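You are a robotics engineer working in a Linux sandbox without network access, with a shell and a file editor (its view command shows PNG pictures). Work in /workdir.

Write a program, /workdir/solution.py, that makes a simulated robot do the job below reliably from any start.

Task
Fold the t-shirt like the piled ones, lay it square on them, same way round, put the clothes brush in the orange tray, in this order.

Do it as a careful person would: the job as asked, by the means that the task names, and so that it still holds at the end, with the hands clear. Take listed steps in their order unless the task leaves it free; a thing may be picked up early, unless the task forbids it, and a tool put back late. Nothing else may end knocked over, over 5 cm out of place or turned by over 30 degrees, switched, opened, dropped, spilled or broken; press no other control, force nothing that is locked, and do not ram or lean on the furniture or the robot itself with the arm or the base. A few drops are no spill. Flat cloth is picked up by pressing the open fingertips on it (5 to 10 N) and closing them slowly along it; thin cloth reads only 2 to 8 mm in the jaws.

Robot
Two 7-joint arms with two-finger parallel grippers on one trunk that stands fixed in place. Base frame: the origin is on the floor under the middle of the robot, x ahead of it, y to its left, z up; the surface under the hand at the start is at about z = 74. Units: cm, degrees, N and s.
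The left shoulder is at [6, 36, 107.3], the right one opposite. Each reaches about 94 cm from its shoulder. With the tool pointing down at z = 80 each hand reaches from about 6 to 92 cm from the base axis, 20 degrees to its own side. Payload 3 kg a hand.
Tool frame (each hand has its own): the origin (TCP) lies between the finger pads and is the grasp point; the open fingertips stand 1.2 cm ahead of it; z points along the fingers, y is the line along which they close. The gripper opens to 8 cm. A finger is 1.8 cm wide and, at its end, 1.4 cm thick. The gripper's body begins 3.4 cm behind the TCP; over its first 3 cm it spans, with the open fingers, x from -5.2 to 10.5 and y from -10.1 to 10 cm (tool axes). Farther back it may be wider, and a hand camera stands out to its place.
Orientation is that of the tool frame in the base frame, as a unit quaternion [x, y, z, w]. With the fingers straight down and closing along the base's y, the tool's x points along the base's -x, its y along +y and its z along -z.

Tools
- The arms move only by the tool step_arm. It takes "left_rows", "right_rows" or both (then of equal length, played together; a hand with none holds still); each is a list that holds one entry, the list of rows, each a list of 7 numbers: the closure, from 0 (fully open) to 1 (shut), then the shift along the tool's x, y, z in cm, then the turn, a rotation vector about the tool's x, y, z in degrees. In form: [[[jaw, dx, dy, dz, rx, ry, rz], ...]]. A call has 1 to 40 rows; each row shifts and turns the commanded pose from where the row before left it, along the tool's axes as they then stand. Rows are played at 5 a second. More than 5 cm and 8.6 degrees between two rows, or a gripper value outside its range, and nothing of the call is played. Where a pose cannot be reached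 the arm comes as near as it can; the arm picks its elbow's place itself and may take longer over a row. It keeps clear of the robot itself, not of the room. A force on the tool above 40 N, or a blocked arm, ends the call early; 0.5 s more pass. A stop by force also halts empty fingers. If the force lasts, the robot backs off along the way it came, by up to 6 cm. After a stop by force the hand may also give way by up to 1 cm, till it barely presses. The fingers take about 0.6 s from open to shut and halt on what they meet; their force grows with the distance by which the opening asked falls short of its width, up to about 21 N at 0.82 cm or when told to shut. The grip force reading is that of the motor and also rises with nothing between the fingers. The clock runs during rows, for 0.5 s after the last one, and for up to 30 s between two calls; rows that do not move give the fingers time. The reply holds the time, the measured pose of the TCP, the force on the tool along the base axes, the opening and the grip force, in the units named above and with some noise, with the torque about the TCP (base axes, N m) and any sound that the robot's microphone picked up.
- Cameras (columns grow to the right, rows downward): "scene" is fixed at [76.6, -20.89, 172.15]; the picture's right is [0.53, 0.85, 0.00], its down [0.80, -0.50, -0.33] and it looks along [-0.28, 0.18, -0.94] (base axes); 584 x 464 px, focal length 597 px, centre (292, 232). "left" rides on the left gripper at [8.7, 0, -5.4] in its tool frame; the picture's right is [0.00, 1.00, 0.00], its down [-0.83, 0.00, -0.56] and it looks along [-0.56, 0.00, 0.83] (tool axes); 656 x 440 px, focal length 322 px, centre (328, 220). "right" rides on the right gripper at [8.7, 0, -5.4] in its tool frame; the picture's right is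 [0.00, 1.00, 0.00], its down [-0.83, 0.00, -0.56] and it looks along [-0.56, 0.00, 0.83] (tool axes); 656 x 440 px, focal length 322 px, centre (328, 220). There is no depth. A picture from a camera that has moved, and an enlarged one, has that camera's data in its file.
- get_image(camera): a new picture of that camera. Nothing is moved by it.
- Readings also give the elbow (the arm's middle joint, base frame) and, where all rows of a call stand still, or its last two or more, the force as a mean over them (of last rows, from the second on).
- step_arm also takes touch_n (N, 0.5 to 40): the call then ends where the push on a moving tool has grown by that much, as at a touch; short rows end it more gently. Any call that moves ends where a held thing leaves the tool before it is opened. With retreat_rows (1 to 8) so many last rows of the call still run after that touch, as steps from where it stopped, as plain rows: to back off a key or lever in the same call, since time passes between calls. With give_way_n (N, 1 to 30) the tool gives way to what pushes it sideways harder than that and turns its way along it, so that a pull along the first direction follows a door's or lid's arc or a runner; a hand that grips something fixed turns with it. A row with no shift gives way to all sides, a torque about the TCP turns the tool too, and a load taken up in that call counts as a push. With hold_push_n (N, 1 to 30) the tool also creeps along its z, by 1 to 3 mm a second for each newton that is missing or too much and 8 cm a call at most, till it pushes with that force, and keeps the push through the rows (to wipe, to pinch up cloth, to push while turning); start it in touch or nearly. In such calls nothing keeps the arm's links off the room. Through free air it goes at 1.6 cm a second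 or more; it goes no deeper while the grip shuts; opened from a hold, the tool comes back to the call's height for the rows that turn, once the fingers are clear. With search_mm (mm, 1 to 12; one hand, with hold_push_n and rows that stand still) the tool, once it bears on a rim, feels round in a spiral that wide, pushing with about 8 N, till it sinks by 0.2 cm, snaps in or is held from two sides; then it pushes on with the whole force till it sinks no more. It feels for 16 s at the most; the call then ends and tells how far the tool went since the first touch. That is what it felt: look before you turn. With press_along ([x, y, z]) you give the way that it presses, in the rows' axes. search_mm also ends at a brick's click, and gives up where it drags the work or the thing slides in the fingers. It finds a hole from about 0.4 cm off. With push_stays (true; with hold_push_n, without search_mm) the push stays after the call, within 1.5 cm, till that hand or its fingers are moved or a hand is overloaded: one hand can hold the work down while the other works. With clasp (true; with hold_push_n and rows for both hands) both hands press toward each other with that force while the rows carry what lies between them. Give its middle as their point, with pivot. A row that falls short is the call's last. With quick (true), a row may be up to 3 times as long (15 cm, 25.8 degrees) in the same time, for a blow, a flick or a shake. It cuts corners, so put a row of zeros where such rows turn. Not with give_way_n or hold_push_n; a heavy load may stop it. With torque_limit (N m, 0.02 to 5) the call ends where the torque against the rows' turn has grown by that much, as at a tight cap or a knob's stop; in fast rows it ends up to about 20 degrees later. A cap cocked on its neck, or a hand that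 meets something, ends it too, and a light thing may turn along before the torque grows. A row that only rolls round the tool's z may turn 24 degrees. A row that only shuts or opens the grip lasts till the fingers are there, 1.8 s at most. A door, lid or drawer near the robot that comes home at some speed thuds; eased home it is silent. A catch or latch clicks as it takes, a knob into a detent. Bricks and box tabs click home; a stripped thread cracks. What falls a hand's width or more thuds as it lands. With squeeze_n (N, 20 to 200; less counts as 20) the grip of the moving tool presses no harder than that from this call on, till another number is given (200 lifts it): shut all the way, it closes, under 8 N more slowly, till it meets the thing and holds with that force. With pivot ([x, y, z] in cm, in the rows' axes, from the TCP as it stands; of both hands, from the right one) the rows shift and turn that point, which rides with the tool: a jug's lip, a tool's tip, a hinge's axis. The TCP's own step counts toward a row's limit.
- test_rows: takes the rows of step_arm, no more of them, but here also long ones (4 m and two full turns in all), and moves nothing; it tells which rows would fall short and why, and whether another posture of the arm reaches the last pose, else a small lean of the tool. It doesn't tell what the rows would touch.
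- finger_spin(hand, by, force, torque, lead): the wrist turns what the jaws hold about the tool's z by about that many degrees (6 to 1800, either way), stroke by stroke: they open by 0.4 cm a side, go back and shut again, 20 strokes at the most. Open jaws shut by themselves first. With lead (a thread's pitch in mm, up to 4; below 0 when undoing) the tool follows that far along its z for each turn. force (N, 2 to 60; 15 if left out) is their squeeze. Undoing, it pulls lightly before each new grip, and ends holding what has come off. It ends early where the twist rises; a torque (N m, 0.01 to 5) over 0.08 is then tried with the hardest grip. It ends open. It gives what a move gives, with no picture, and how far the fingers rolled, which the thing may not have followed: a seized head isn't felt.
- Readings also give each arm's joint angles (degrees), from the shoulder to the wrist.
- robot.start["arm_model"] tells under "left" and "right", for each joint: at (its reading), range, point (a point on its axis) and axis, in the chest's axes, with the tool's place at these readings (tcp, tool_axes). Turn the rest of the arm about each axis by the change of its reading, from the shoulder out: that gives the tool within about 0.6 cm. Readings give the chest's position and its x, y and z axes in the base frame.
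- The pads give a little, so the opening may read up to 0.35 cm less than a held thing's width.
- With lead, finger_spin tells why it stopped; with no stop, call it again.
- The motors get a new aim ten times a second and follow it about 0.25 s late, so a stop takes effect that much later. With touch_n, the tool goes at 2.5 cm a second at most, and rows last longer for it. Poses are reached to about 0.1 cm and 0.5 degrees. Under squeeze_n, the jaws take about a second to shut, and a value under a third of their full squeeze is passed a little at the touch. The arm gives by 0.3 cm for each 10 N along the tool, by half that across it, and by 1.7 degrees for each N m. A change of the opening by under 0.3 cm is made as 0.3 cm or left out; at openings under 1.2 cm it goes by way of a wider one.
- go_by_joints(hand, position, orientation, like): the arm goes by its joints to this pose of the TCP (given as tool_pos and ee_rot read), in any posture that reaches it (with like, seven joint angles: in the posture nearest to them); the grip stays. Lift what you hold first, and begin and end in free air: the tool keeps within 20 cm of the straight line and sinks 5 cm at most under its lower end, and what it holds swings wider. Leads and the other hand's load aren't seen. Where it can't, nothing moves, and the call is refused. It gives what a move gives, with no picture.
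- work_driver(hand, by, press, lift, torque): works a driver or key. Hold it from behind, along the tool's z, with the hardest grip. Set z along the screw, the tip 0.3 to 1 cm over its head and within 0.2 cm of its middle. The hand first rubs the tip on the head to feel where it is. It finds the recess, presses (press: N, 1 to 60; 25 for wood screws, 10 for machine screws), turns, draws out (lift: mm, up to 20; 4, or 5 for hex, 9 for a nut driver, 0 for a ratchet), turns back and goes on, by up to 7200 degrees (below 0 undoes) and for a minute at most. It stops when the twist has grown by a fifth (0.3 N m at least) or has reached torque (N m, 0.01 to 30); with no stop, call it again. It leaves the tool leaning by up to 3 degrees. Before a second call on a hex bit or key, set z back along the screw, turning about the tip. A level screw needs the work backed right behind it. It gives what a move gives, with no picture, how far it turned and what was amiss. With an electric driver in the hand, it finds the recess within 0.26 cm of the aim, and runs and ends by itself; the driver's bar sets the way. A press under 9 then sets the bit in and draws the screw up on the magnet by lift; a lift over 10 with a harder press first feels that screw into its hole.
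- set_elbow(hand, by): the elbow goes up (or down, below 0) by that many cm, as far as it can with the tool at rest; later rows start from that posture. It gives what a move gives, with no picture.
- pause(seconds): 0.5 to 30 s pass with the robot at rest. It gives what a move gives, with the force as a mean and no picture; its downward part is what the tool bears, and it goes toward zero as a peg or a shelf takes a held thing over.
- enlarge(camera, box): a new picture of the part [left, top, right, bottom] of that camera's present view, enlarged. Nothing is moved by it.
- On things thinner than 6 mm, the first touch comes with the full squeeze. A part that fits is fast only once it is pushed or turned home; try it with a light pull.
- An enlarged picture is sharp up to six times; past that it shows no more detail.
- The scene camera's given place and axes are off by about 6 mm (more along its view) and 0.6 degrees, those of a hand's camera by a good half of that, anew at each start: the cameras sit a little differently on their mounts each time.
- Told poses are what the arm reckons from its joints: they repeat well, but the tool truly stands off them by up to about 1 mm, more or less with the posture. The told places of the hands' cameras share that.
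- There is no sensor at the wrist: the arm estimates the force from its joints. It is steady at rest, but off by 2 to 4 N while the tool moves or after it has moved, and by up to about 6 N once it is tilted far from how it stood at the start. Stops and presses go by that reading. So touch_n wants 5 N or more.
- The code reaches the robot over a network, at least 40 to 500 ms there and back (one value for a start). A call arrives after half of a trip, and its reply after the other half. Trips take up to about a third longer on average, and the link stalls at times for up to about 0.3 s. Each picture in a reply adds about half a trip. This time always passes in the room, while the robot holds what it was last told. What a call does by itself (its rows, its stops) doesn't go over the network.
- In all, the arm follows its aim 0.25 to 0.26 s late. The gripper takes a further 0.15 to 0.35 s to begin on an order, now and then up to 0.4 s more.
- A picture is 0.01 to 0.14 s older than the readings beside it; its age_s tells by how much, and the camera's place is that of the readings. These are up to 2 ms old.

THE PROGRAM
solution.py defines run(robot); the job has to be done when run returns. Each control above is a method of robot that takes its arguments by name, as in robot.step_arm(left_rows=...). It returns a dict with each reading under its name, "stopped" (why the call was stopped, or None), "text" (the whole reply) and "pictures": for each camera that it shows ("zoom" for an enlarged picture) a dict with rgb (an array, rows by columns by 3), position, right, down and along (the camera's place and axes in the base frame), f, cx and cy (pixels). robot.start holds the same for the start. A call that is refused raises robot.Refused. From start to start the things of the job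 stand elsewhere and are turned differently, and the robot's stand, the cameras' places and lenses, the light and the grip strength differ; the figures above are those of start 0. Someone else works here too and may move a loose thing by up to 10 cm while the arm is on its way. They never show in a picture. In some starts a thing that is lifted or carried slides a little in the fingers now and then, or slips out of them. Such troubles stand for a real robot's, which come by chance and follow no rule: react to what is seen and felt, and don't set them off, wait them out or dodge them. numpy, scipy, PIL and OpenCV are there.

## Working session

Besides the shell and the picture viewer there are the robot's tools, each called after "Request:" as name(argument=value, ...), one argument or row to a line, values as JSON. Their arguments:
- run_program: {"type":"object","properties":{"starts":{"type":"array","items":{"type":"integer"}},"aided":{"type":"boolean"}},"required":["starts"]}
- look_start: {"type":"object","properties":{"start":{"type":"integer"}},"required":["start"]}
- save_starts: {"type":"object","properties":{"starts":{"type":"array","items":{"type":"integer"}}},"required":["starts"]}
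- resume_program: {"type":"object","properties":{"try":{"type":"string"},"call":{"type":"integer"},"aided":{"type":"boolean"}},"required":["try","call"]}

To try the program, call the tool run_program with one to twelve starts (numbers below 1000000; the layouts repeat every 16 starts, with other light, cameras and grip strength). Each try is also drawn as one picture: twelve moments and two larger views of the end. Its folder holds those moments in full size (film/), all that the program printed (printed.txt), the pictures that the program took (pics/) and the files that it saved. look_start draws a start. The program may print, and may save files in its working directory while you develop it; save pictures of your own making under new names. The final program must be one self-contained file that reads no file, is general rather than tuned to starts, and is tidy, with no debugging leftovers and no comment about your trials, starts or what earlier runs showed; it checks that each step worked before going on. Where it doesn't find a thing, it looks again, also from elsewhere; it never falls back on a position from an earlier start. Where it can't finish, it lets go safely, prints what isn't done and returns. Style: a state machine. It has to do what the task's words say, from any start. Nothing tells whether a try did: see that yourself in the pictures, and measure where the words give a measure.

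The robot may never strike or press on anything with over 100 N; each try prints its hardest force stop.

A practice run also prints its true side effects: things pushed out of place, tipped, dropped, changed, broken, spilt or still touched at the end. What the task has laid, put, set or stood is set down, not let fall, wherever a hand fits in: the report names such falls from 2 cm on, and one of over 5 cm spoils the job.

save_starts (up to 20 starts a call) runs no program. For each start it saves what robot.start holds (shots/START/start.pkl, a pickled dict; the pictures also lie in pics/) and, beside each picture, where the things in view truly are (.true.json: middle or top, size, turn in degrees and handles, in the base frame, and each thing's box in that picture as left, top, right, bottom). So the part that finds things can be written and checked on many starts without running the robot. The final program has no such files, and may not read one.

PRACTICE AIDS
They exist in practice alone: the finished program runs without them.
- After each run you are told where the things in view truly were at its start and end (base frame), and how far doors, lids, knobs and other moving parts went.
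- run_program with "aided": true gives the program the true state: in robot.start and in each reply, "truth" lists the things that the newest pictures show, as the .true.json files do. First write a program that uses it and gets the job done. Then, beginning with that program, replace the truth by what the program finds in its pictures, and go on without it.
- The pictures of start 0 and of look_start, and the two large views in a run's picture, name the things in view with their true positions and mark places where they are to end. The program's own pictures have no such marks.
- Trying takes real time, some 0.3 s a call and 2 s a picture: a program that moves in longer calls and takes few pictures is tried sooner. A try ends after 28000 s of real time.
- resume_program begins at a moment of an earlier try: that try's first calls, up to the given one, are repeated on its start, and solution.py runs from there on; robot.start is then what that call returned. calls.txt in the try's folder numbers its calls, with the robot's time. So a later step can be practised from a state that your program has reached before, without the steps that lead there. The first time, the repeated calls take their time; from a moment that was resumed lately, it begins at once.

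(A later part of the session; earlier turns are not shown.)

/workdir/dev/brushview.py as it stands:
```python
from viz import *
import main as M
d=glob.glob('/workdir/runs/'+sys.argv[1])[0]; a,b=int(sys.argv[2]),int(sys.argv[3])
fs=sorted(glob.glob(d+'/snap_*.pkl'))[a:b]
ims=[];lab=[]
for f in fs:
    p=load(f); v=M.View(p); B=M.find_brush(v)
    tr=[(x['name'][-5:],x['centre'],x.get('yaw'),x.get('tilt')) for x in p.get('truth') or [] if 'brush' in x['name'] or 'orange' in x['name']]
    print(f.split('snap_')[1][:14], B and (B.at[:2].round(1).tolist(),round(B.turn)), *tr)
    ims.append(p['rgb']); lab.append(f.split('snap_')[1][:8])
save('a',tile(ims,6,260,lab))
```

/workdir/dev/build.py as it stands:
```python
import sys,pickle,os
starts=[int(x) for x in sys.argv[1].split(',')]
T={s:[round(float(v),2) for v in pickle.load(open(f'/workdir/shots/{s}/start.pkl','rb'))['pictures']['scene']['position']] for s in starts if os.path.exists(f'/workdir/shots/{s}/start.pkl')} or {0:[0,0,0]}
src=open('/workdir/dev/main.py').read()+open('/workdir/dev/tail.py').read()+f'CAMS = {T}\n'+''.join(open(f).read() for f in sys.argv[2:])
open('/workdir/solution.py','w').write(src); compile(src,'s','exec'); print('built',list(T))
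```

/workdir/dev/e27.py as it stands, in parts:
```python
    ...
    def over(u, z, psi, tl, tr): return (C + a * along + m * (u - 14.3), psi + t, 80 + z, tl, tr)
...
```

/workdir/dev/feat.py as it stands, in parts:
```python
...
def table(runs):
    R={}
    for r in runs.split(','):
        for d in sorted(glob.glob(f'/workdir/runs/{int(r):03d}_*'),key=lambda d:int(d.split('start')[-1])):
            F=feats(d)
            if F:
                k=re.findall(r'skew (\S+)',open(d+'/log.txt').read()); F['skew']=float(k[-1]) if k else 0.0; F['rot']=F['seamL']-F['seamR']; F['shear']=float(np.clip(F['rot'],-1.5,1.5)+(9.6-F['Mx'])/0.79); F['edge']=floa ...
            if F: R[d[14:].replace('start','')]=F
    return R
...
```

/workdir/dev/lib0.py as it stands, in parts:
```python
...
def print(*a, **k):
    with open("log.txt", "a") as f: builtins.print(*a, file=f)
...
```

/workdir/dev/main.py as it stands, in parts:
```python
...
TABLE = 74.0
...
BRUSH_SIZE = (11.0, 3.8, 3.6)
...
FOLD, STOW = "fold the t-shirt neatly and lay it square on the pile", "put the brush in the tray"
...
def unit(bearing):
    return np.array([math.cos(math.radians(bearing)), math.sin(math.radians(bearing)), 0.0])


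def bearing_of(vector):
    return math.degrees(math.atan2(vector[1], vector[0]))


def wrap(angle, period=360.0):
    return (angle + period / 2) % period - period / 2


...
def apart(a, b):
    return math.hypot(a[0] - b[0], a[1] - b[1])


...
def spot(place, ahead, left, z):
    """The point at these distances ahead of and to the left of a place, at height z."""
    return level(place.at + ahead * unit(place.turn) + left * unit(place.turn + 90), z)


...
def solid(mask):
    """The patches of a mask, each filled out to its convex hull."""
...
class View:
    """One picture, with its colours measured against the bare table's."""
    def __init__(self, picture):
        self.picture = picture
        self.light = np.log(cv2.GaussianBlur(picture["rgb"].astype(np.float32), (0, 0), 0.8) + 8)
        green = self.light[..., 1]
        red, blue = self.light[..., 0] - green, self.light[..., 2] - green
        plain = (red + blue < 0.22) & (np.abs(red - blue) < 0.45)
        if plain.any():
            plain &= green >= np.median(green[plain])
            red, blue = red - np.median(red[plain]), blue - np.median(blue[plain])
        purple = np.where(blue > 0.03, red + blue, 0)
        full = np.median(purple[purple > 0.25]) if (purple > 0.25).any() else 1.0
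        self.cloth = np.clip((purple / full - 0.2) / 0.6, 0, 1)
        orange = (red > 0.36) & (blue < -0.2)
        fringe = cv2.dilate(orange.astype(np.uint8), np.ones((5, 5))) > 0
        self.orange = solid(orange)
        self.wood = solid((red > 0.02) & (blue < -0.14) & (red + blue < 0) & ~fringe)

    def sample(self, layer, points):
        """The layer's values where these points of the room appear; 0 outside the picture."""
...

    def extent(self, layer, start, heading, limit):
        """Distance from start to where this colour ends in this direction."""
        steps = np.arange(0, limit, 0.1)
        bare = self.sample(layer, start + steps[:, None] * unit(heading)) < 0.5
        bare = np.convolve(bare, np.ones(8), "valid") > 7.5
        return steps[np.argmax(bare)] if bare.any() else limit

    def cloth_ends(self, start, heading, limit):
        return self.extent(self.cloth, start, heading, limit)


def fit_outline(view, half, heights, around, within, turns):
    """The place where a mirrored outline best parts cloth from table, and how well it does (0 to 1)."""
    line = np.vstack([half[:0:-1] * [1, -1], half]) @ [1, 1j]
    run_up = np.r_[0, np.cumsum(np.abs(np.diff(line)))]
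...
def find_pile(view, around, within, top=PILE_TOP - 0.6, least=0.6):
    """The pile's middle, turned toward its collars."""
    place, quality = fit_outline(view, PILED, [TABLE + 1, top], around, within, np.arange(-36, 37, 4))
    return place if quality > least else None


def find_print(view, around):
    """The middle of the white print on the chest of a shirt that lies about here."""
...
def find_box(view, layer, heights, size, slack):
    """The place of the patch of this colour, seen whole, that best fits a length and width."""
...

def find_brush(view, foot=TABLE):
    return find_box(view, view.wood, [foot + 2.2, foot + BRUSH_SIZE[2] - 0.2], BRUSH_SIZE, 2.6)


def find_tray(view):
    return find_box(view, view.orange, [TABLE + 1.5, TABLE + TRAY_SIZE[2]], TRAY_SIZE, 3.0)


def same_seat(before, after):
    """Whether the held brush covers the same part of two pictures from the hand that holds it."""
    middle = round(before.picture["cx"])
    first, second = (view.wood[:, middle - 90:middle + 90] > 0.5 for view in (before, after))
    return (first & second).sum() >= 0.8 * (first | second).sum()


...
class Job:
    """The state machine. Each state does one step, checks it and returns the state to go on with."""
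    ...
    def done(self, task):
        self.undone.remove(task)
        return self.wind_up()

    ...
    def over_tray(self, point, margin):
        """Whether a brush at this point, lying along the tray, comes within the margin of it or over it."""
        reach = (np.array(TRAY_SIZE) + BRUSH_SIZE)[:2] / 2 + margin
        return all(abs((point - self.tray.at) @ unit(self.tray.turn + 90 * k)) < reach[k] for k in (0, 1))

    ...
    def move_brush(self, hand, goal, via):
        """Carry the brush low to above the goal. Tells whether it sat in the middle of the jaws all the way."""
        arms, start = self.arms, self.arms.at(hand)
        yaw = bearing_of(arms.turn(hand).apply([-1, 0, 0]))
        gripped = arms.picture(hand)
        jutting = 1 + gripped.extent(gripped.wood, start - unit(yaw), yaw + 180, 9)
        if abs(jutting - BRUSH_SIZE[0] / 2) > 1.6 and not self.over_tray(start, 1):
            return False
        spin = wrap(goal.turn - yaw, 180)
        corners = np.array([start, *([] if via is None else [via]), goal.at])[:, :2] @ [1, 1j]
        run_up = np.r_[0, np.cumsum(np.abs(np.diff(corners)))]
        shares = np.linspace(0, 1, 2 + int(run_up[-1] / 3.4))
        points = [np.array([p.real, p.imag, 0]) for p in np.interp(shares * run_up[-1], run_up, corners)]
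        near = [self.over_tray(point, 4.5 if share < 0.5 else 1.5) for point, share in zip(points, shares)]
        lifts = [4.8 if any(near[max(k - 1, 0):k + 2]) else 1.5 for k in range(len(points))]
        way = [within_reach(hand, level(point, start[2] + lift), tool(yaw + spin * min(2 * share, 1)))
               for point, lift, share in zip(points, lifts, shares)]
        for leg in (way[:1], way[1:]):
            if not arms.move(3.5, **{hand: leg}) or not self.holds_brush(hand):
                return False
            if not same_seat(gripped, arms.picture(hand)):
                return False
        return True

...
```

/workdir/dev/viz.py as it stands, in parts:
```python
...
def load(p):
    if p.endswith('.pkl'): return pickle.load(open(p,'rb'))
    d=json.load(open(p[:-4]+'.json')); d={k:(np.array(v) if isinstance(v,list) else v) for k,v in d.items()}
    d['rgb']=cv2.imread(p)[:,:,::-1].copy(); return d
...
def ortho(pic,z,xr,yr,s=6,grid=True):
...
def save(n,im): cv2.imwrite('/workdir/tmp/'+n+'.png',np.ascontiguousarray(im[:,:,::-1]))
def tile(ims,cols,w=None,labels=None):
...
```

View /workdir/tmp/a.png

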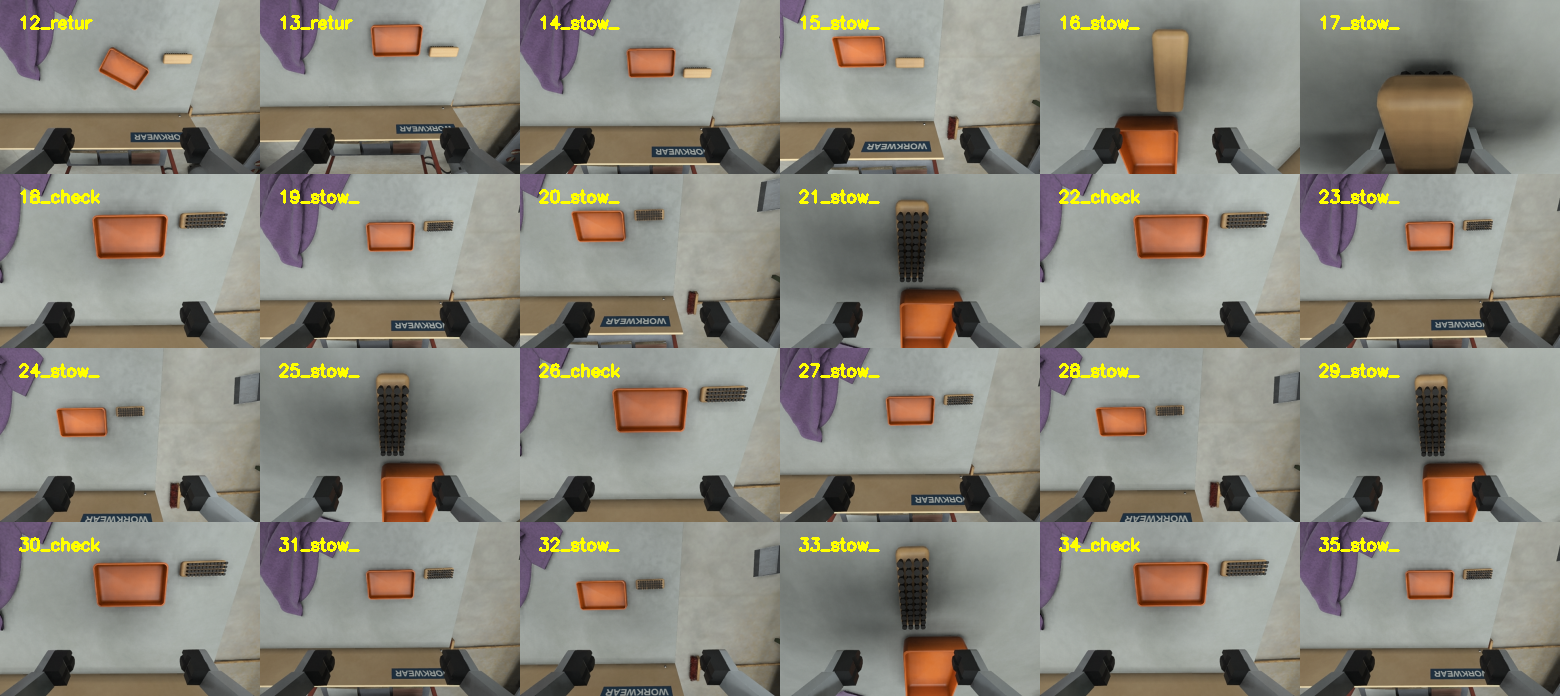

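```bash
cd /workdir/dev; python3 - <<'E'
s=open('main.py').read()
def rep(a,b,n=1):
    global s
    assert s.count(a)==n,(s.count(a),a)
    s=s.replace(a,b)
rep('''            red, blue = red - np.median(red[plain]), blue - np.median(blue[plain])
''','''            red, green, blue = (channel - np.median(channel[plain]) for channel in (red, green, blue))
''')
rep('''        self.orange = solid(orange)
        self.wood = solid((red > 0.02) & (blue < -0.14) & (red + blue < 0) & ~fringe)
''','''        wood = (red > 0.02) & (blue < -0.14) & (red + blue < 0) & ~fringe
        bristles = (green < -0.65) & (red < 0.3) & (blue < 0.05) & ~fringe
        self.orange, self.wood, self.upturned = solid(orange), solid(wood), solid(wood | bristles)
''')
rep('''def find_brush(view, foot=TABLE):
    return find_box(view, view.wood, [foot + 2.2, foot + BRUSH_SIZE[2] - 0.2], BRUSH_SIZE, 2.6)
''','''def find_brush(view, foot=TABLE):
    """The brush with its wooden back up, or else rolled over."""
    top = foot + BRUSH_SIZE[2] - 0.2
    return (find_box(view, view.wood, [foot + 2.2, top], BRUSH_SIZE, 1.5)
            or find_box(view, view.upturned, [foot + 0.3, top], BRUSH_SIZE, 1.5)
            or find_box(view, view.wood, [foot + 2.2, top], BRUSH_SIZE, 2.6))
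''')
open('main.py','w').write(s)
E
cat > brushtest.py <<'E'
from viz import *
import main as M
from multiprocessing import Pool
def one(f):
    p=load(f)
    if p['position'][2]<89: return None
    t=[x for x in p.get('truth') or [] if 'brush' in x['name']]
    if not t: return None
    t=t[0]; v=M.View(p); top=77.4+(0.4 if t['centre'][2]>76 else 0); foot=top-3.4
    R=[M.find_box(v,v.wood,[foot+2.2,top],M.BRUSH_SIZE,1.5),M.find_box(v,v.upturned,[foot+.3,top],M.BRUSH_SIZE,1.5),M.find_box(v,v.upturned,[foot+.3,top],M.BRUSH_SIZE,2.6),M.find_box(v,v.wood,[foot+2.2,top],M.BRUSH_SIZE,2.6)]
    return f,t.get('tilt'),p['position'][2],[None if r is None else (round(M.apart(r.at,t['centre']),1),round(M.wrap(r.turn-t['yaw'],180))) for r in R]
if __name__=='__main__':
    fs=[f for r in sys.argv[1].split(',') for f in sorted(glob.glob(f'/workdir/runs/{r}*/snap_*_brush_left.pkl'))]
    R=[r for r in Pool(8).map(one,fs) if r]
    for r in R:
        if r[1] and r[1]>30 and int(r[0].split('snap_')[1][:2])<30: print(r[0][14:36],r[1],round(r[2]),r[3])
    N=[r for r in R if not r[1] or r[1]<=30]
    for k in range(4):
        e=[r[3][k] for r in N]; ok=[x for x in e if x]
        print(k,len(e),'none',len(e)-len(ok),'err>1.5',sum(x[0]>1.5 for x in ok),'max',max(x[0] for x in ok),'ang',max(abs(x[1]) for x in ok))
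E
python3 brushtest.py 074,071,069; nproc
```

```text
074_start12/snap_18_ch 180 110 [(2.1, 15), (0.6, 0), (0.6, 0), (2.1, 15)]
074_start12/snap_19_st 180 126 [(1.2, 0), (0.8, -2), (0.8, -2), (1.2, 0)]
074_start12/snap_20_st 180 126 [(0.6, 0), (0.5, -2), (0.5, -2), (0.6, 0)]
074_start12/snap_21_st 180 91 [None, (0.5, -2), (0.5, -2), None]
074_start12/snap_22_ch 180 110 [None, (0.6, 0), (0.6, 0), (1.5, -2)]
074_start12/snap_23_st 180 126 [(1.8, 12), (0.7, 0), (0.7, 0), (1.8, 12)]
074_start12/snap_24_st 180 126 [(0.6, 0), (0.4, 1), (0.4, 1), (0.6, 0)]
074_start12/snap_25_st 180 91 [None, (0.6, -2), (0.6, -2), None]
074_start12/snap_26_ch 180 110 [(1.5, 6), (0.6, 0), (0.6, 0), (1.5, 6)]
074_start12/snap_27_st 180 126 [(1.3, 0), (0.8, -2), (0.8, -2), (1.3, 0)]
074_start12/snap_28_st 180 126 [(0.5, -2), (0.4, -2), (0.4, -2), (0.5, -2)]
074_start12/snap_29_st 180 92 [None, (0.5, -2), (0.5, -2), None]
0 263 none 7 err>1.5 0 max 0.9 ang 5
1 263 none 34 err>1.5 6 max 23.3 ang 35
2 263 none 14 err>1.5 10 max 23.4 ang 35
3 263 none 3 err>1.5 0 max 0.9 ang 5
2
```

```bash
cd /workdir/dev; python3 - <<'E'
s=open('main.py').read()
def rep(a,b,n=1):
    global s
    assert s.count(a)==n,(s.count(a),a)
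    s=s.replace(a,b)
rep('''    return (find_box(view, view.wood, [foot + 2.2, top], BRUSH_SIZE, 1.5)
            or find_box(view, view.upturned, [foot + 0.3, top], BRUSH_SIZE, 1.5)
            or find_box(view, view.wood, [foot + 2.2, top], BRUSH_SIZE, 2.6))
''','''    return (find_box(view, view.wood, [foot + 2.2, top], BRUSH_SIZE, 2.6)
            or find_box(view, view.upturned, [foot + 0.3, top], BRUSH_SIZE, 1.6))
''')
rep('''    def extent(self, layer, start, heading, limit):
        """Distance from start to where this colour ends in this direction."""
        steps = np.arange(0, limit, 0.1)
        bare = self.sample(layer, start + steps[:, None] * unit(heading)) < 0.5
        bare = np.convolve(bare, np.ones(8), "valid") > 7.5
        return steps[np.argmax(bare)] if bare.any() else limit

    def cloth_ends(self, start, heading, limit):
        return self.extent(self.cloth, start, heading, limit)
''','''    def cloth_ends(self, start, heading, limit):
        """Distance from start, which lies on cloth, to where the cloth ends in this direction."""
        steps = np.arange(0, limit, 0.1)
        bare = self.sample(self.cloth, start + steps[:, None] * unit(heading)) < 0.5
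        bare = np.convolve(bare, np.ones(8), "valid") > 7.5
        return steps[np.argmax(bare)] if bare.any() else limit
''')
rep('''def same_seat(before, after):''','''def centred(view, grasp, heading):
    """Whether half of the gripped brush juts out from the grasp point in this direction."""
    steps = np.arange(0, 9, 0.1)
    wood = view.sample(view.wood, grasp + steps[:, None] * unit(heading)) > 0.5
    return abs(steps[wood].max(initial=0) - BRUSH_SIZE[0] / 2) < 1.8


def same_seat(before, after):''')
rep('''        jutting = 1 + gripped.extent(gripped.wood, start - unit(yaw), yaw + 180, 9)
        if abs(jutting - BRUSH_SIZE[0] / 2) > 1.6 and not self.over_tray(start, 1):
''','''        if not centred(gripped, start, yaw + 180) and not self.over_tray(start, 1):
''')
open('main.py','w').write(s)
E
cat > seattest.py <<'E'
from viz import *
import main as M
for run in sys.argv[1].split(','):
  out=[]
  for d in sorted(glob.glob(f'/workdir/runs/{run}*')):
    o=[]
    for f in sorted(glob.glob(d+'/pics/*_[lr]*.png')):
        j=json.load(open(f[:-4]+'.json'))
        if not 80.9<j['position'][2]<82.6: continue
        p=load(f); v=M.View(p)
        A=np.array([p['right'],p['down'],p['along']]); T=np.array([[0,1,0],[-.83,0,-.56],[-.56,0,.83]])
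        R=A.T@T; tcp=p['position']-R@M.CAMERA_MOUNT; h=M.bearing_of(R[:,0]); st=np.arange(0,9,.1)
        o.append(round(st[v.sample(v.wood,tcp+st[:,None]*M.unit(h))>.5].max(initial=0),1))
    out.append(d.split('start')[1]+':'+' '.join(map(str,o)))
  print(run,' | '.join(out))
E
python3 seattest.py 073,071,074; cat > v.py <<'E'
STOP_AT = None
def skip(self): return self.done(FOLD)
skip.__name__ = "grip_shoulders"
Job.grip_shoulders = skip
def which(robot): return 0
E
python3 build.py 0 v.py
```

```text
073 208:0.4 5.4 5.5 5.5 5.5 5.5 5.6 5.6 5.6 5.5 | 209:5.6 5.7 | 210:5.8 5.4 | 211:5.4 5.4 | 212:5.6 5.7 | 213:5.4 5.5 | 214:5.6 5.6 | 215:5.6 5.6 | 216:5.5 5.4 | 217:5.5 5.5 | 218:5.6 5.6 | 219:5.6 5.7
071 0:5.7 5.7 | 10:5.7 5.5 5.7 | 12:5.6 5.7 5.7 | 13:5.5 5.7 5.6 | 14:5.6 5.7 5.6 | 15:5.5 5.6 | 3:5.6 5.7 | 4:5.6 5.6 | 5:5.6 5.6 | 6:5.7 5.5 | 7:5.6 5.7 | 9:5.6 5.6
074 1:5.5 5.6 | 11:5.5 5.4 5.5 | 12:5.6 5.8 | 14:5.7 5.7 | 208:5.5 5.4 | 9:5.5 5.6
built [0]
```

Request:
resume_program(
  try="074_start12",
  call=64,
  aided=true,
)

```text
start 12: the program ran to its end; ended at 201 s after 65 calls; force stops 0; side effects: none; picture: runs/075_start12/film.png
truly, at the start (base frame, cm): purple t-shirt middle [51.8, -34.4, 75.1], its own corners (two of the hem, then the upper outer ends) [[50.1, -20.6, 77.4], [81.7, -30.1, 74.2], [42.6, -3.9, 74.1], [52.4, -67.8, 74.1]], the middle of its top edge [30.2, -40.2, 74.2], 53% lying open; clothes brush middle [38.6, 11.5, 75.8], turned -23.0 degrees; crew tray top [67.0, 10.0, 74.4], turned -90.0 degrees; orange tray middle [67.0, 10.0, 75.7], turned -90.0 degrees
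truly, at the end (base frame, cm): purple t-shirt middle [51.8, -34.4, 75.1], its own corners (two of the hem, then the upper outer ends) [[50.1, -20.6, 77.4], [81.7, -30.1, 74.2], [42.6, -3.9, 74.1], [52.4, -67.8, 74.1]], the middle of its top edge [30.2, -40.2, 74.2], 53% lying open; clothes brush middle [67.2, 9.1, 76.2], turned -90.0 degrees; crew tray top [67.3, 9.9, 74.4], turned -90.0 degrees
The job is done.
```

```bash
cd /workdir/dev; python3 brushview.py 075_start12 2 26 | cut -c1-100; python3 seattest.py 075; grep -E "STOP|==|w=[23]" ../runs/075_start12/log.txt | cut -c1-70
```

```text
03_survey_left ([62.7, 27.7], -87) ('brush', [63.2, 28.2, 75.8], -88.0, 180)
04_clear_brush ([62.8, 27.7], -88) ('brush', [63.2, 28.2, 75.8], -88.0, 180)
05_clear_brush ([62.9, 28.7], -90) ('brush', [63.2, 28.2, 75.8], -88.0, 180) (' tray', [67.3, 10.0, 
06_clear_brush None ('brush', [62.9, 28.2, 75.8], -87.0, 180) (' tray', [67.3, 10.0, 75.7], -89.0, 0
07_clear_brush None ('brush', [62.9, 28.1, 77.3], -87.0, 179) (' tray', [67.3, 10.0, 75.7], -89.0, 0
08_clear_brush None ('brush', [71.4, 27.8, 77.0], -90.0, 178) (' tray', [67.3, 10.0, 75.7], -89.0, 0
09_clear_brush ([70.9, 27.5], -90) ('brush', [71.4, 27.8, 75.8], -90.0, 180)
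10_clear_tray_ ([70.6, 27.0], -90) ('brush', [71.4, 27.8, 75.8], -90.0, 180) (' tray', [67.3, 10.0, 
11_clear_tray_ ([70.6, 26.9], -90) ('brush', [71.4, 27.8, 75.8], -90.0, 180)
12_return_tray ([70.6, 27.0], -90) ('brush', [71.4, 27.8, 75.8], -90.0, 180)
13_return_tray ([70.7, 26.7], -90) ('brush', [71.4, 27.8, 75.8], -90.0, 180) (' tray', [67.3, 9.9, 7
14_stow_brush_ ([70.6, 26.9], -90) ('brush', [71.4, 27.8, 75.8], -90.0, 180) (' tray', [67.3, 9.9, 7
15_stow_brush_ ([70.8, 27.4], -90) ('brush', [71.4, 27.8, 75.8], -90.0, 180)
16_stow_brush_ ([71.1, 28.2], -90) ('brush', [71.4, 27.8, 75.8], -90.0, 180) (' tray', [67.3, 9.9, 7
17_stow_brush_ None ('brush', [71.1, 27.8, 75.8], -90.0, 180) (' tray', [67.3, 9.9, 75.7], -90.0, 0)
18_stow_brush_ ([70.7, 26.8], -90) ('brush', [71.0, 27.8, 80.6], -90.0, 179) (' tray', [67.3, 9.9, 7
19_stow_brush_ ([66.9, 8.3], -90) ('brush', [67.2, 9.0, 80.8], -90.0, 180) (' tray', [67.3, 9.9, 75.
20_check_brush ([67.1, 8.7], -90) ('brush', [67.2, 9.1, 76.2], -90.0, 180) (' tray', [67.3, 9.9, 75.
075 12:6.0 6.1
(101) == survey after call 0
(111) == clear_brush after call 7
(124) 14 step 121.4 l:[62.9,28.7,76.1] F=2.8 w=3.71 j=[0,36,6,120,-9,2
(127) 16 step 122.6 l:[62.9,28.7,77.7] F=0.3 w=3.71 j=[-1,34,7,120,-8,
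(131) 18 step 125.4 l:[71.5,28.4,77.6] F=0.9 w=3.71 j=[0,44,7,100,-8,3
(135) 20 step 127.4 l:[71.5,28.4,76.3] F=1.1 w=3.71 j=[0,46,7,99,-8,35
(135)    STOP stopped in row 2 (left hand): the force on the tool chan
(137) == clear_brush after call 22
(141) == clear_tray after call 24
(147) 27 step 139.2 l:[61.8,9.3,80.0] F=1.1 w=3.2 j=[14,36,12,111,-12,
(149) 28 step 141.2 l:[61.8,9.6,76.8] F=-0.2 w=3.2 j=[15,40,11,110,-14
(154) 31 step 145.5 l:[67.7,9.4,76.9] F=-0.4 w=3.16 j=[14,47,10,96,-12
(156) 32 step 147.2 l:[67.7,9.5,98.0] F=-0.5 w=3.16 j=[12,27,14,96,-7,
(156) == clear_tray after call 32
(162) == return_tray after call 35
(168) 38 step 160.2 l:[67.3,9.2,80.1] F=1.6 w=3.16 j=[8,44,18,98,-18,4
(170) 39 step 163.0 l:[67.4,9.3,76.7] F=0.4 w=3.16 j=[9,48,16,96,-19,3
(176) 42 step 167.1 l:[62.1,9.4,76.9] F=0.5 w=3.16 j=[9,41,16,109,-20,
(177) 43 step 168.7 l:[62.1,9.3,98.0] F=-0.8 w=3.16 j=[3,19,24,108,-10
(177) == return_tray after call 43
(181) == stow_brush after call 45
(194) 54 step 184.6 l:[71.1,28.2,76.2] F=1.1 w=3.71 j=[-7,46,14,100,-1
(196) 56 step 186.0 l:[71.0,28.3,80.9] F=-1.5 w=3.71 j=[-8,41,16,102,-
(199) 58 step 188.2 l:[67.2,9.4,81.1] F=0.8 w=3.71 j=[8,42,17,99,-18,4
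(204) 60 step 191.4 l:[67.2,9.5,76.6] F=1.2 w=3.71 j=[9,48,16,97,-19,3
(204)    STOP stopped in row 5 (left hand): the force on the tool chan
(206) == check_brush after call 62
```

View /workdir/tmp/a.png

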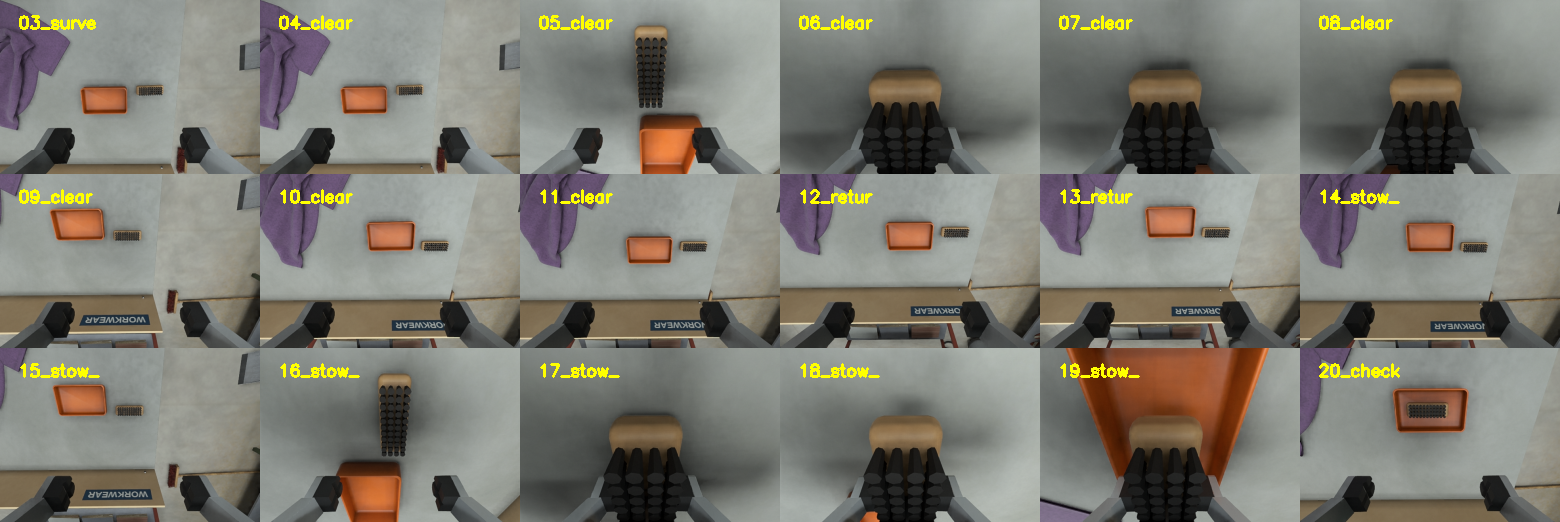

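```bash
cd /workdir/dev; cp main.py main_v12.py; cat > final.py <<'E'
from viz import *
import main as M
def rights(d):
    calls=[l.split() for l in open(d+'/calls.txt')]
    fs=[f for f in sorted(glob.glob(d+'/pics/*.png')) if not f.split('/')[-1].startswith('000')]
    n=lambda f:int(f.split('/')[-1][:3])
    # the check picture: first right picture after the two left ones of grip_side
    k=[i for i in range(3,len(fs)) if fs[i].endswith('right.png') and fs[i-1].endswith('left.png') and fs[i-2].endswith('left.png') and n(fs[i-1])-n(fs[i-2])==1 and n(fs[i])-n(fs[i-1])>15][-1]
    before=[f for f in fs[:k] if f.endswith('right.png')][-1]
    return before,fs[k],[f for f in fs[k:] if f.endswith('right.png')][-1]
def draw(p,pile,s,label):
    C=pile.at; xr=(C[0]-23,C[0]+23); yr=(C[1]-19,C[1]+19)
    im=ortho(p,81.3,xr,yr,s,grid=False)
    im=np.clip(im.astype(float)*(150/np.median(im[im.shape[0]//3:2*im.shape[0]//3,im.shape[1]//3:2*im.shape[1]//3,2])),0,255).astype(np.uint8)
    P=[M.spot(pile,i*18.6,j*14.3,0)[:2] for i,j in ((1,1),(1,-1),(-1,-1),(-1,1))]
    cv2.polylines(im,[np.array([[(yr[1]-y)*s,(xr[1]-x)*s] for x,y in P],np.int32)],True,(0,255,0),1)
    cv2.putText(im,label,(4,14),0,.5,(255,0,0),1); return im
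if __name__=='__main__':
    ims=[]; print('start     le  leM   ri  riM   fo  foM   co    px   py')
    for d in [d for r in sys.argv[1].split(',') for d in sorted(glob.glob(f'/workdir/runs/{int(r):03d}_*'),key=lambda d:int(d.split('start')[-1]))]:
        try: a,b,c=map(load,rights(d))
        except IndexError: print(d,'no check picture'); continue
        pile=M.find_pile(M.View(a),np.array([53,-37,0]),14); v=M.View(b); pt=pile.turn
        due=M.spot(pile,-4.4,0,81.4); m=M.find_print(v,due)-due
        ex=lambda sd:[11+v.cloth_ends(M.spot(pile,al,sd*11,81.3),pt+sd*90,10) for al in np.arange(-15,13.1,1)]
        le,ri=ex(1),ex(-1); fo=[12+v.cloth_ends(M.spot(pile,-12,ac,81.3),pt+180,12) for ac in range(-12,13)]; co=[12+v.cloth_ends(M.spot(pile,12,ac,80.3),pt,12) for ac in range(-13,14)]
        print(d[14:].replace('start','').ljust(8),*[f'{x:4.1f}' for x in (np.median(le),max(le),np.median(ri),max(ri),np.median(fo),max(fo),max(co),m@M.unit(pt),m@M.unit(pt+90))])
        if len(sys.argv)>2 and sys.argv[2]=='back':
            pile=M.find_pile(M.View(c),np.array([54,-74,0]),22,top=M.PILE_TOP+1.2,least=0.2); b=c
        ims.append(draw(b,pile,8.5,d.split('start')[1]))
    save('a',tile(ims,4))
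E
python3 final.py 73
```

```text
start     le  leM   ri  riM   fo  foM   co    px   py
073_208  14.4 15.1 14.2 14.6 18.2 19.3 17.4  0.1 -0.9
073_209  14.3 14.8 14.2 14.4 17.8 18.6 18.0  0.8 -1.1
073_210  13.8 14.2 14.0 14.2 17.7 18.5 18.1  0.5 -1.0
073_211  13.1 13.6 14.3 14.5 18.0 18.7 17.5 -0.8 -0.9
073_212  13.9 14.6 14.4 15.7 19.2 20.8 18.4  1.1  0.0
073_213  13.4 13.7 14.1 14.4 18.6 19.3 17.6  0.4 -1.6
073_214  13.1 13.6 15.8 15.9 18.0 20.1 17.8  0.8 -2.0
073_215  13.3 13.6 14.4 14.7 17.7 19.0 16.8 -0.8 -1.4
073_216  14.3 15.1 14.1 14.5 18.5 19.2 16.8 -0.2 -0.6
073_217  13.0 13.6 14.3 14.5 18.7 19.3 16.9 -0.3 -0.6
073_218  13.4 14.2 14.6 15.1 18.1 18.9 17.2 -0.3 -0.8
073_219  12.8 13.4 14.7 15.0 17.5 17.7 18.4  1.6 -1.3
```

View /workdir/tmp/a.png

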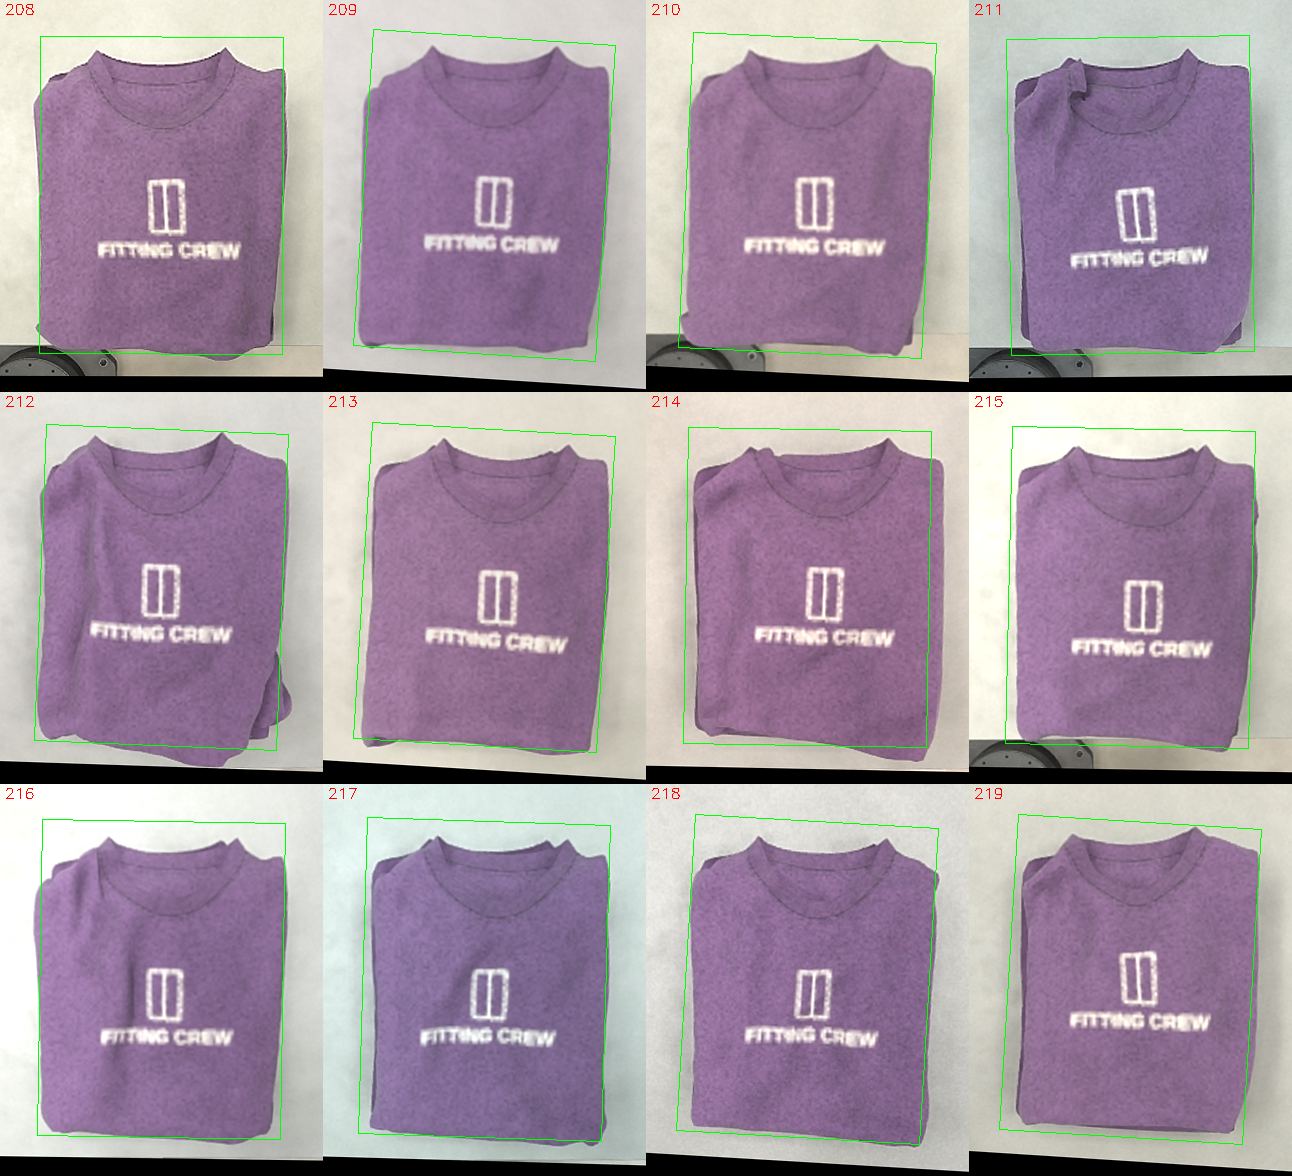

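```bash
cd /workdir/dev; python3 build.py 0 v.py
```

```text
built [0]
```

Request:
run_program(
  starts=[300,301,302,303,304,305,306,307,308,309,310,311],
  aided=true,
)

```text
start 300: the program ran to its end; ended at 100 s after 65 calls; force stops 0; side effects: none; picture: runs/076_start300/film.png
truly, at the start (base frame, cm): purple t-shirt middle [51.8, -34.4, 75.1], its own corners (two of the hem, then the upper outer ends) [[50.1, -20.6, 77.4], [81.7, -30.1, 74.2], [42.6, -3.9, 74.1], [52.4, -67.8, 74.1]], the middle of its top edge [30.2, -40.2, 74.2], 53% lying open; clothes brush middle [38.6, 11.5, 75.8], turned -23.0 degrees; crew tray top [67.0, 10.0, 74.4], turned -90.0 degrees; orange tray middle [67.0, 10.0, 75.7], turned -90.0 degrees
truly, at the end (base frame, cm): purple t-shirt middle [51.8, -34.4, 75.1], its own corners (two of the hem, then the upper outer ends) [[50.1, -20.6, 77.4], [81.7, -30.1, 74.2], [42.6, -3.9, 74.1], [52.4, -67.8, 74.1]], the middle of its top edge [30.2, -40.2, 74.2], 53% lying open; clothes brush middle [66.5, 9.7, 76.2], turned -90.0 degrees; crew tray top [66.7, 9.9, 74.4], turned -90.0 degrees
The job is done.

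start 301: the program ran to its end; ended at 130 s after 85 calls; force stops 0; side effects: none; picture: runs/076_start301/film.png
truly, at the start (base frame, cm): purple t-shirt middle [46.8, -14.4, 75.1], its own corners (two of the hem, then the upper outer ends) [[45.1, -0.6, 77.4], [76.7, -10.1, 74.2], [37.6, 16.1, 74.1], [47.4, -47.8, 74.1]], the middle of its top edge [25.2, -20.2, 74.2], 53% lying open; clothes brush middle [28.9, 25.3, 75.8], turned -168.0 degrees; crew tray top [62.0, 30.0, 74.4], turned -90.0 degrees; orange tray middle [62.0, 30.0, 75.7], turned -90.0 degrees
truly, at the end (base frame, cm): purple t-shirt middle [46.8, -14.4, 75.1], its own corners (two of the hem, then the upper outer ends) [[45.1, -0.6, 77.4], [76.7, -10.1, 74.2], [37.6, 16.1, 74.1], [47.4, -47.8, 74.1]], the middle of its top edge [25.2, -20.2, 74.2], 53% lying open; clothes brush middle [61.5, 29.5, 76.2], turned -90.0 degrees; crew tray top [61.8, 30.3, 74.4], turned -90.0 degrees; orange tray middle [61.8, 30.3, 75.7], turned -90.0 degrees; folded purple t-shirt middle [42.8, -68.1, 78.9], turned -105.0 degrees; folded purple t-shirt middle [43.1, -67.5, 76.9], turned -104.0 degrees; folded purple t-shirt middle [42.4, -68.0, 75.0], turned -106.0 degrees
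The job is done.

start 302: the program ran to its end; ended at 96 s after 65 calls; force stops 0; side effects: none; picture: runs/076_start302/film.png
truly, at the start (base frame, cm): purple t-shirt middle [61.8, -24.4, 75.1], its own corners (two of the hem, then the upper outer ends) [[60.0, -10.6, 77.4], [91.7, -20.1, 74.2], [52.6, 6.1, 74.1], [62.4, -57.8, 74.1]], the middle of its top edge [40.2, -30.2, 74.2], 53% lying open; clothes brush middle [47.9, 17.1, 75.8], turned -75.0 degrees; crew tray top [77.0, 20.0, 74.4], turned -90.0 degrees; orange tray middle [77.0, 20.0, 75.7], turned -90.0 degrees
truly, at the end (base frame, cm): purple t-shirt middle [61.8, -24.4, 75.1], its own corners (two of the hem, then the upper outer ends) [[60.0, -10.6, 77.4], [91.7, -20.1, 74.2], [52.6, 6.1, 74.1], [62.4, -57.8, 74.1]], the middle of its top edge [40.2, -30.2, 74.2], 53% lying open; clothes brush middle [78.9, 20.2, 76.2], turned -90.0 degrees; crew tray top [78.2, 19.8, 74.4], turned -90.0 degrees
The job is done.

start 303: the program ran to its end; ended at 100 s after 65 calls; force stops 0; side effects: none; picture: runs/076_start303/film.png
truly, at the start (base frame, cm): purple t-shirt middle [62.5, -27.8, 75.1], its own corners (two of the hem, then the upper outer ends) [[60.8, -14.0, 77.4], [92.5, -23.6, 74.2], [53.4, 2.7, 74.3], [63.0, -61.2, 74.1]], the middle of its top edge [40.9, -33.5, 74.2], 53% lying open; clothes brush middle [56.6, 5.9, 75.8], turned -3.0 degrees; crew tray top [77.0, 15.0, 74.4], turned -90.0 degrees; orange tray middle [77.0, 15.0, 75.7], turned -90.0 degrees
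truly, at the end (base frame, cm): purple t-shirt middle [62.5, -27.8, 75.1], its own corners (two of the hem, then the upper outer ends) [[60.8, -14.0, 77.4], [92.5, -23.6, 74.2], [53.4, 2.7, 74.1], [63.0, -61.2, 74.1]], the middle of its top edge [40.9, -33.5, 74.2], 53% lying open; clothes brush middle [78.1, 16.0, 76.2], turned -90.0 degrees; crew tray top [77.6, 15.1, 74.4], turned -90.0 degrees
The job is done.

start 304: the program ran to its end; ended at 119 s after 65 calls; force stops 0; side effects: none; picture: runs/076_start304/film.png
truly, at the start (base frame, cm): purple t-shirt middle [63.6, -33.6, 75.1], its own corners (two of the hem, then the upper outer ends) [[61.9, -19.8, 77.4], [93.6, -29.3, 74.2], [54.4, -3.1, 74.1], [64.2, -67.0, 74.1]], the middle of its top edge [42.0, -39.3, 74.2], 53% lying open; clothes brush middle [58.6, 3.3, 75.8], turned 172.0 degrees; crew tray top [77.0, 10.0, 74.4], turned -90.0 degrees; orange tray middle [77.0, 10.0, 75.7], turned -90.0 degrees
truly, at the end (base frame, cm): purple t-shirt middle [63.6, -33.6, 75.1], its own corners (two of the hem, then the upper outer ends) [[61.9, -19.8, 77.4], [93.6, -29.3, 74.2], [54.4, -3.1, 74.1], [64.2, -67.0, 74.1]], the middle of its top edge [42.0, -39.3, 74.2], 53% lying open; clothes brush middle [77.3, 10.5, 76.2], turned 91.0 degrees; crew tray top [76.9, 10.4, 74.4], turned -90.0 degrees
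The job is done.

start 305: the program ran to its end; ended at 96 s after 65 calls; force stops 0; side effects: none; picture: runs/076_start305/film.png
truly, at the start (base frame, cm): purple t-shirt middle [48.0, -17.5, 75.1], its own corners (two of the hem, then the upper outer ends) [[46.2, -3.7, 77.4], [77.9, -13.1, 74.2], [38.7, 12.9, 74.1], [48.8, -50.9, 74.1]], the middle of its top edge [26.4, -23.4, 74.2], 53% lying open; clothes brush middle [41.1, 28.7, 75.8], turned 164.0 degrees; crew tray top [62.0, 25.0, 74.4], turned -90.0 degrees; orange tray middle [62.0, 25.0, 75.7], turned -90.0 degrees
truly, at the end (base frame, cm): purple t-shirt middle [48.0, -17.5, 75.1], its own corners (two of the hem, then the upper outer ends) [[46.2, -3.7, 77.4], [77.9, -13.1, 74.2], [38.7, 12.9, 74.1], [48.8, -50.9, 74.1]], the middle of its top edge [26.4, -23.4, 74.2], 53% lying open; clothes brush middle [62.9, 25.5, 76.2], turned 90.0 degrees; crew tray top [62.4, 25.0, 74.4], turned -90.0 degrees; orange tray middle [62.4, 25.0, 75.7], turned -90.0 degrees
The job is done.

start 306: the program ran to its end; ended at 97 s after 65 calls; force stops 0; side effects: none; picture: runs/076_start306/film.png
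truly, at the start (base frame, cm): purple t-shirt middle [61.8, -19.4, 75.1], its own corners (two of the hem, then the upper outer ends) [[60.0, -5.6, 77.4], [91.7, -15.1, 74.2], [52.6, 11.1, 74.1], [62.4, -52.8, 74.1]], the middle of its top edge [40.2, -25.2, 74.2], 53% lying open; clothes brush middle [63.0, 28.0, 75.8], turned -25.0 degrees; crew tray top [77.0, 25.0, 74.4], turned -90.0 degrees; orange tray middle [77.0, 25.0, 75.7], turned -90.0 degrees
truly, at the end (base frame, cm): purple t-shirt middle [61.8, -19.4, 75.1], its own corners (two of the hem, then the upper outer ends) [[60.0, -5.6, 77.4], [91.7, -15.1, 74.2], [52.6, 11.1, 74.1], [62.4, -52.8, 74.1]], the middle of its top edge [40.2, -25.2, 74.2], 53% lying open; clothes brush middle [75.8, 24.1, 76.2], turned -90.0 degrees; crew tray top [76.2, 24.8, 74.4], turned -90.0 degrees; orange tray middle [76.2, 24.8, 75.7], turned -90.0 degrees
The job is done.

start 307: the program ran to its end; ended at 88 s after 65 calls; force stops 0; side effects: none; picture: runs/076_start307/film.png
truly, at the start (base frame, cm): purple t-shirt middle [63.1, -28.2, 75.1], its own corners (two of the hem, then the upper outer ends) [[61.2, -14.4, 77.4], [93.0, -23.7, 74.2], [53.7, 2.2, 74.1], [64.0, -61.6, 74.1]], the middle of its top edge [41.5, -34.2, 74.2], 53% lying open; clothes brush middle [47.3, 12.5, 75.8], turned -86.0 degrees; crew tray top [77.0, 15.0, 74.4], turned -90.0 degrees; orange tray middle [77.0, 15.0, 75.7], turned -90.0 degrees
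truly, at the end (base frame, cm): purple t-shirt middle [63.1, -28.2, 75.1], its own corners (two of the hem, then the upper outer ends) [[61.2, -14.4, 77.4], [93.0, -23.7, 74.2], [53.7, 2.2, 74.1], [64.0, -61.6, 74.1]], the middle of its top edge [41.5, -34.2, 74.2], 53% lying open; clothes brush middle [76.5, 14.6, 76.2], turned -88.0 degrees; crew tray top [76.9, 14.8, 74.4], turned -89.0 degrees
The job is done.

start 308: the program ran to its end; ended at 99 s after 65 calls; force stops 0; side effects: none; picture: runs/076_start308/film.png
truly, at the start (base frame, cm): purple t-shirt middle [55.3, -23.1, 75.1], its own corners (two of the hem, then the upper outer ends) [[53.7, -9.2, 77.4], [85.3, -19.0, 74.2], [46.4, 7.5, 74.1], [55.7, -56.5, 74.1]], the middle of its top edge [33.6, -28.7, 74.2], 53% lying open; clothes brush middle [48.0, 19.1, 75.8], turned 22.0 degrees; crew tray top [72.0, 20.0, 74.4], turned -90.0 degrees; orange tray middle [72.0, 20.0, 75.7], turned -90.0 degrees
truly, at the end (base frame, cm): purple t-shirt middle [55.3, -23.1, 75.1], its own corners (two of the hem, then the upper outer ends) [[53.7, -9.2, 77.4], [85.3, -19.0, 74.2], [46.4, 7.5, 74.1], [55.7, -56.5, 74.1]], the middle of its top edge [33.6, -28.7, 74.2], 53% lying open; clothes brush middle [71.1, 19.5, 76.2], turned 90.0 degrees; crew tray top [71.5, 19.9, 74.4], turned -90.0 degrees; orange tray middle [71.5, 19.9, 75.7], turned -90.0 degrees
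The job is done.

start 309: the program ran to its end; ended at 136 s after 78 calls; force stops 0; side effects: none; picture: runs/076_start309/film.png
truly, at the start (base frame, cm): purple t-shirt middle [51.8, -19.4, 75.1], its own corners (two of the hem, then the upper outer ends) [[50.0, -5.6, 77.4], [81.7, -15.1, 74.2], [42.6, 11.1, 74.1], [52.4, -52.8, 74.1]], the middle of its top edge [30.2, -25.2, 74.2], 53% lying open; clothes brush middle [55.6, 33.0, 75.8], turned 79.0 degrees; crew tray top [67.0, 25.0, 74.4], turned -90.0 degrees; orange tray middle [67.0, 25.0, 75.7], turned -90.0 degrees
truly, at the end (base frame, cm): purple t-shirt middle [51.8, -19.4, 75.1], its own corners (two of the hem, then the upper outer ends) [[50.0, -5.6, 77.4], [81.7, -15.1, 74.2], [42.6, 11.1, 74.1], [52.4, -52.8, 74.1]], the middle of its top edge [30.2, -25.2, 74.2], 53% lying open; clothes brush middle [66.1, 24.7, 76.2], turned 90.0 degrees; crew tray top [66.5, 24.8, 74.4], turned -90.0 degrees; orange tray middle [66.5, 24.8, 75.7], turned -90.0 degrees
The job is done.

start 310: the program ran to its end; ended at 110 s after 65 calls; force stops 0; side effects: none; picture: runs/076_start310/film.png
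truly, at the start (base frame, cm): purple t-shirt middle [56.8, -29.4, 75.1], its own corners (two of the hem, then the upper outer ends) [[55.0, -15.6, 77.4], [86.7, -25.1, 74.2], [47.6, 1.1, 74.1], [57.4, -62.8, 74.1]], the middle of its top edge [35.2, -35.2, 74.2], 53% lying open; clothes brush middle [46.6, 9.2, 75.8], turned -176.0 degrees; crew tray top [72.0, 15.0, 74.4], turned -90.0 degrees; orange tray middle [72.0, 15.0, 75.7], turned -90.0 degrees
truly, at the end (base frame, cm): purple t-shirt middle [56.8, -29.4, 75.1], its own corners (two of the hem, then the upper outer ends) [[55.0, -15.6, 77.4], [86.7, -25.1, 74.2], [47.6, 1.1, 74.1], [57.4, -62.8, 74.1]], the middle of its top edge [35.2, -35.2, 74.2], 53% lying open; clothes brush middle [73.7, 14.9, 76.2], turned -90.0 degrees; crew tray top [73.1, 15.2, 74.4], turned -90.0 degrees
The job is done.

start 311: the program ran to its end; ended at 109 s after 65 calls; force stops 0; side effects: none; picture: runs/076_start311/film.png
truly, at the start (base frame, cm): purple t-shirt middle [61.8, -24.4, 75.1], its own corners (two of the hem, then the upper outer ends) [[60.0, -10.6, 77.4], [91.7, -20.1, 74.2], [52.6, 6.1, 74.1], [62.4, -57.8, 74.1]], the middle of its top edge [40.2, -30.2, 74.2], 53% lying open; clothes brush middle [60.7, 17.6, 75.8], turned -176.0 degrees; crew tray top [77.0, 20.0, 74.4], turned -90.0 degrees; orange tray middle [77.0, 20.0, 75.7], turned -90.0 degrees
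truly, at the end (base frame, cm): purple t-shirt middle [61.8, -24.4, 75.1], its own corners (two of the hem, then the upper outer ends) [[60.0, -10.6, 77.4], [91.7, -20.1, 74.2], [52.6, 6.1, 74.1], [62.4, -57.8, 74.1]], the middle of its top edge [40.2, -30.2, 74.2], 53% lying open; clothes brush middle [77.2, 19.9, 76.2], turned -91.0 degrees; crew tray top [77.0, 20.0, 74.4], turned -90.0 degrees
The job is done.
```

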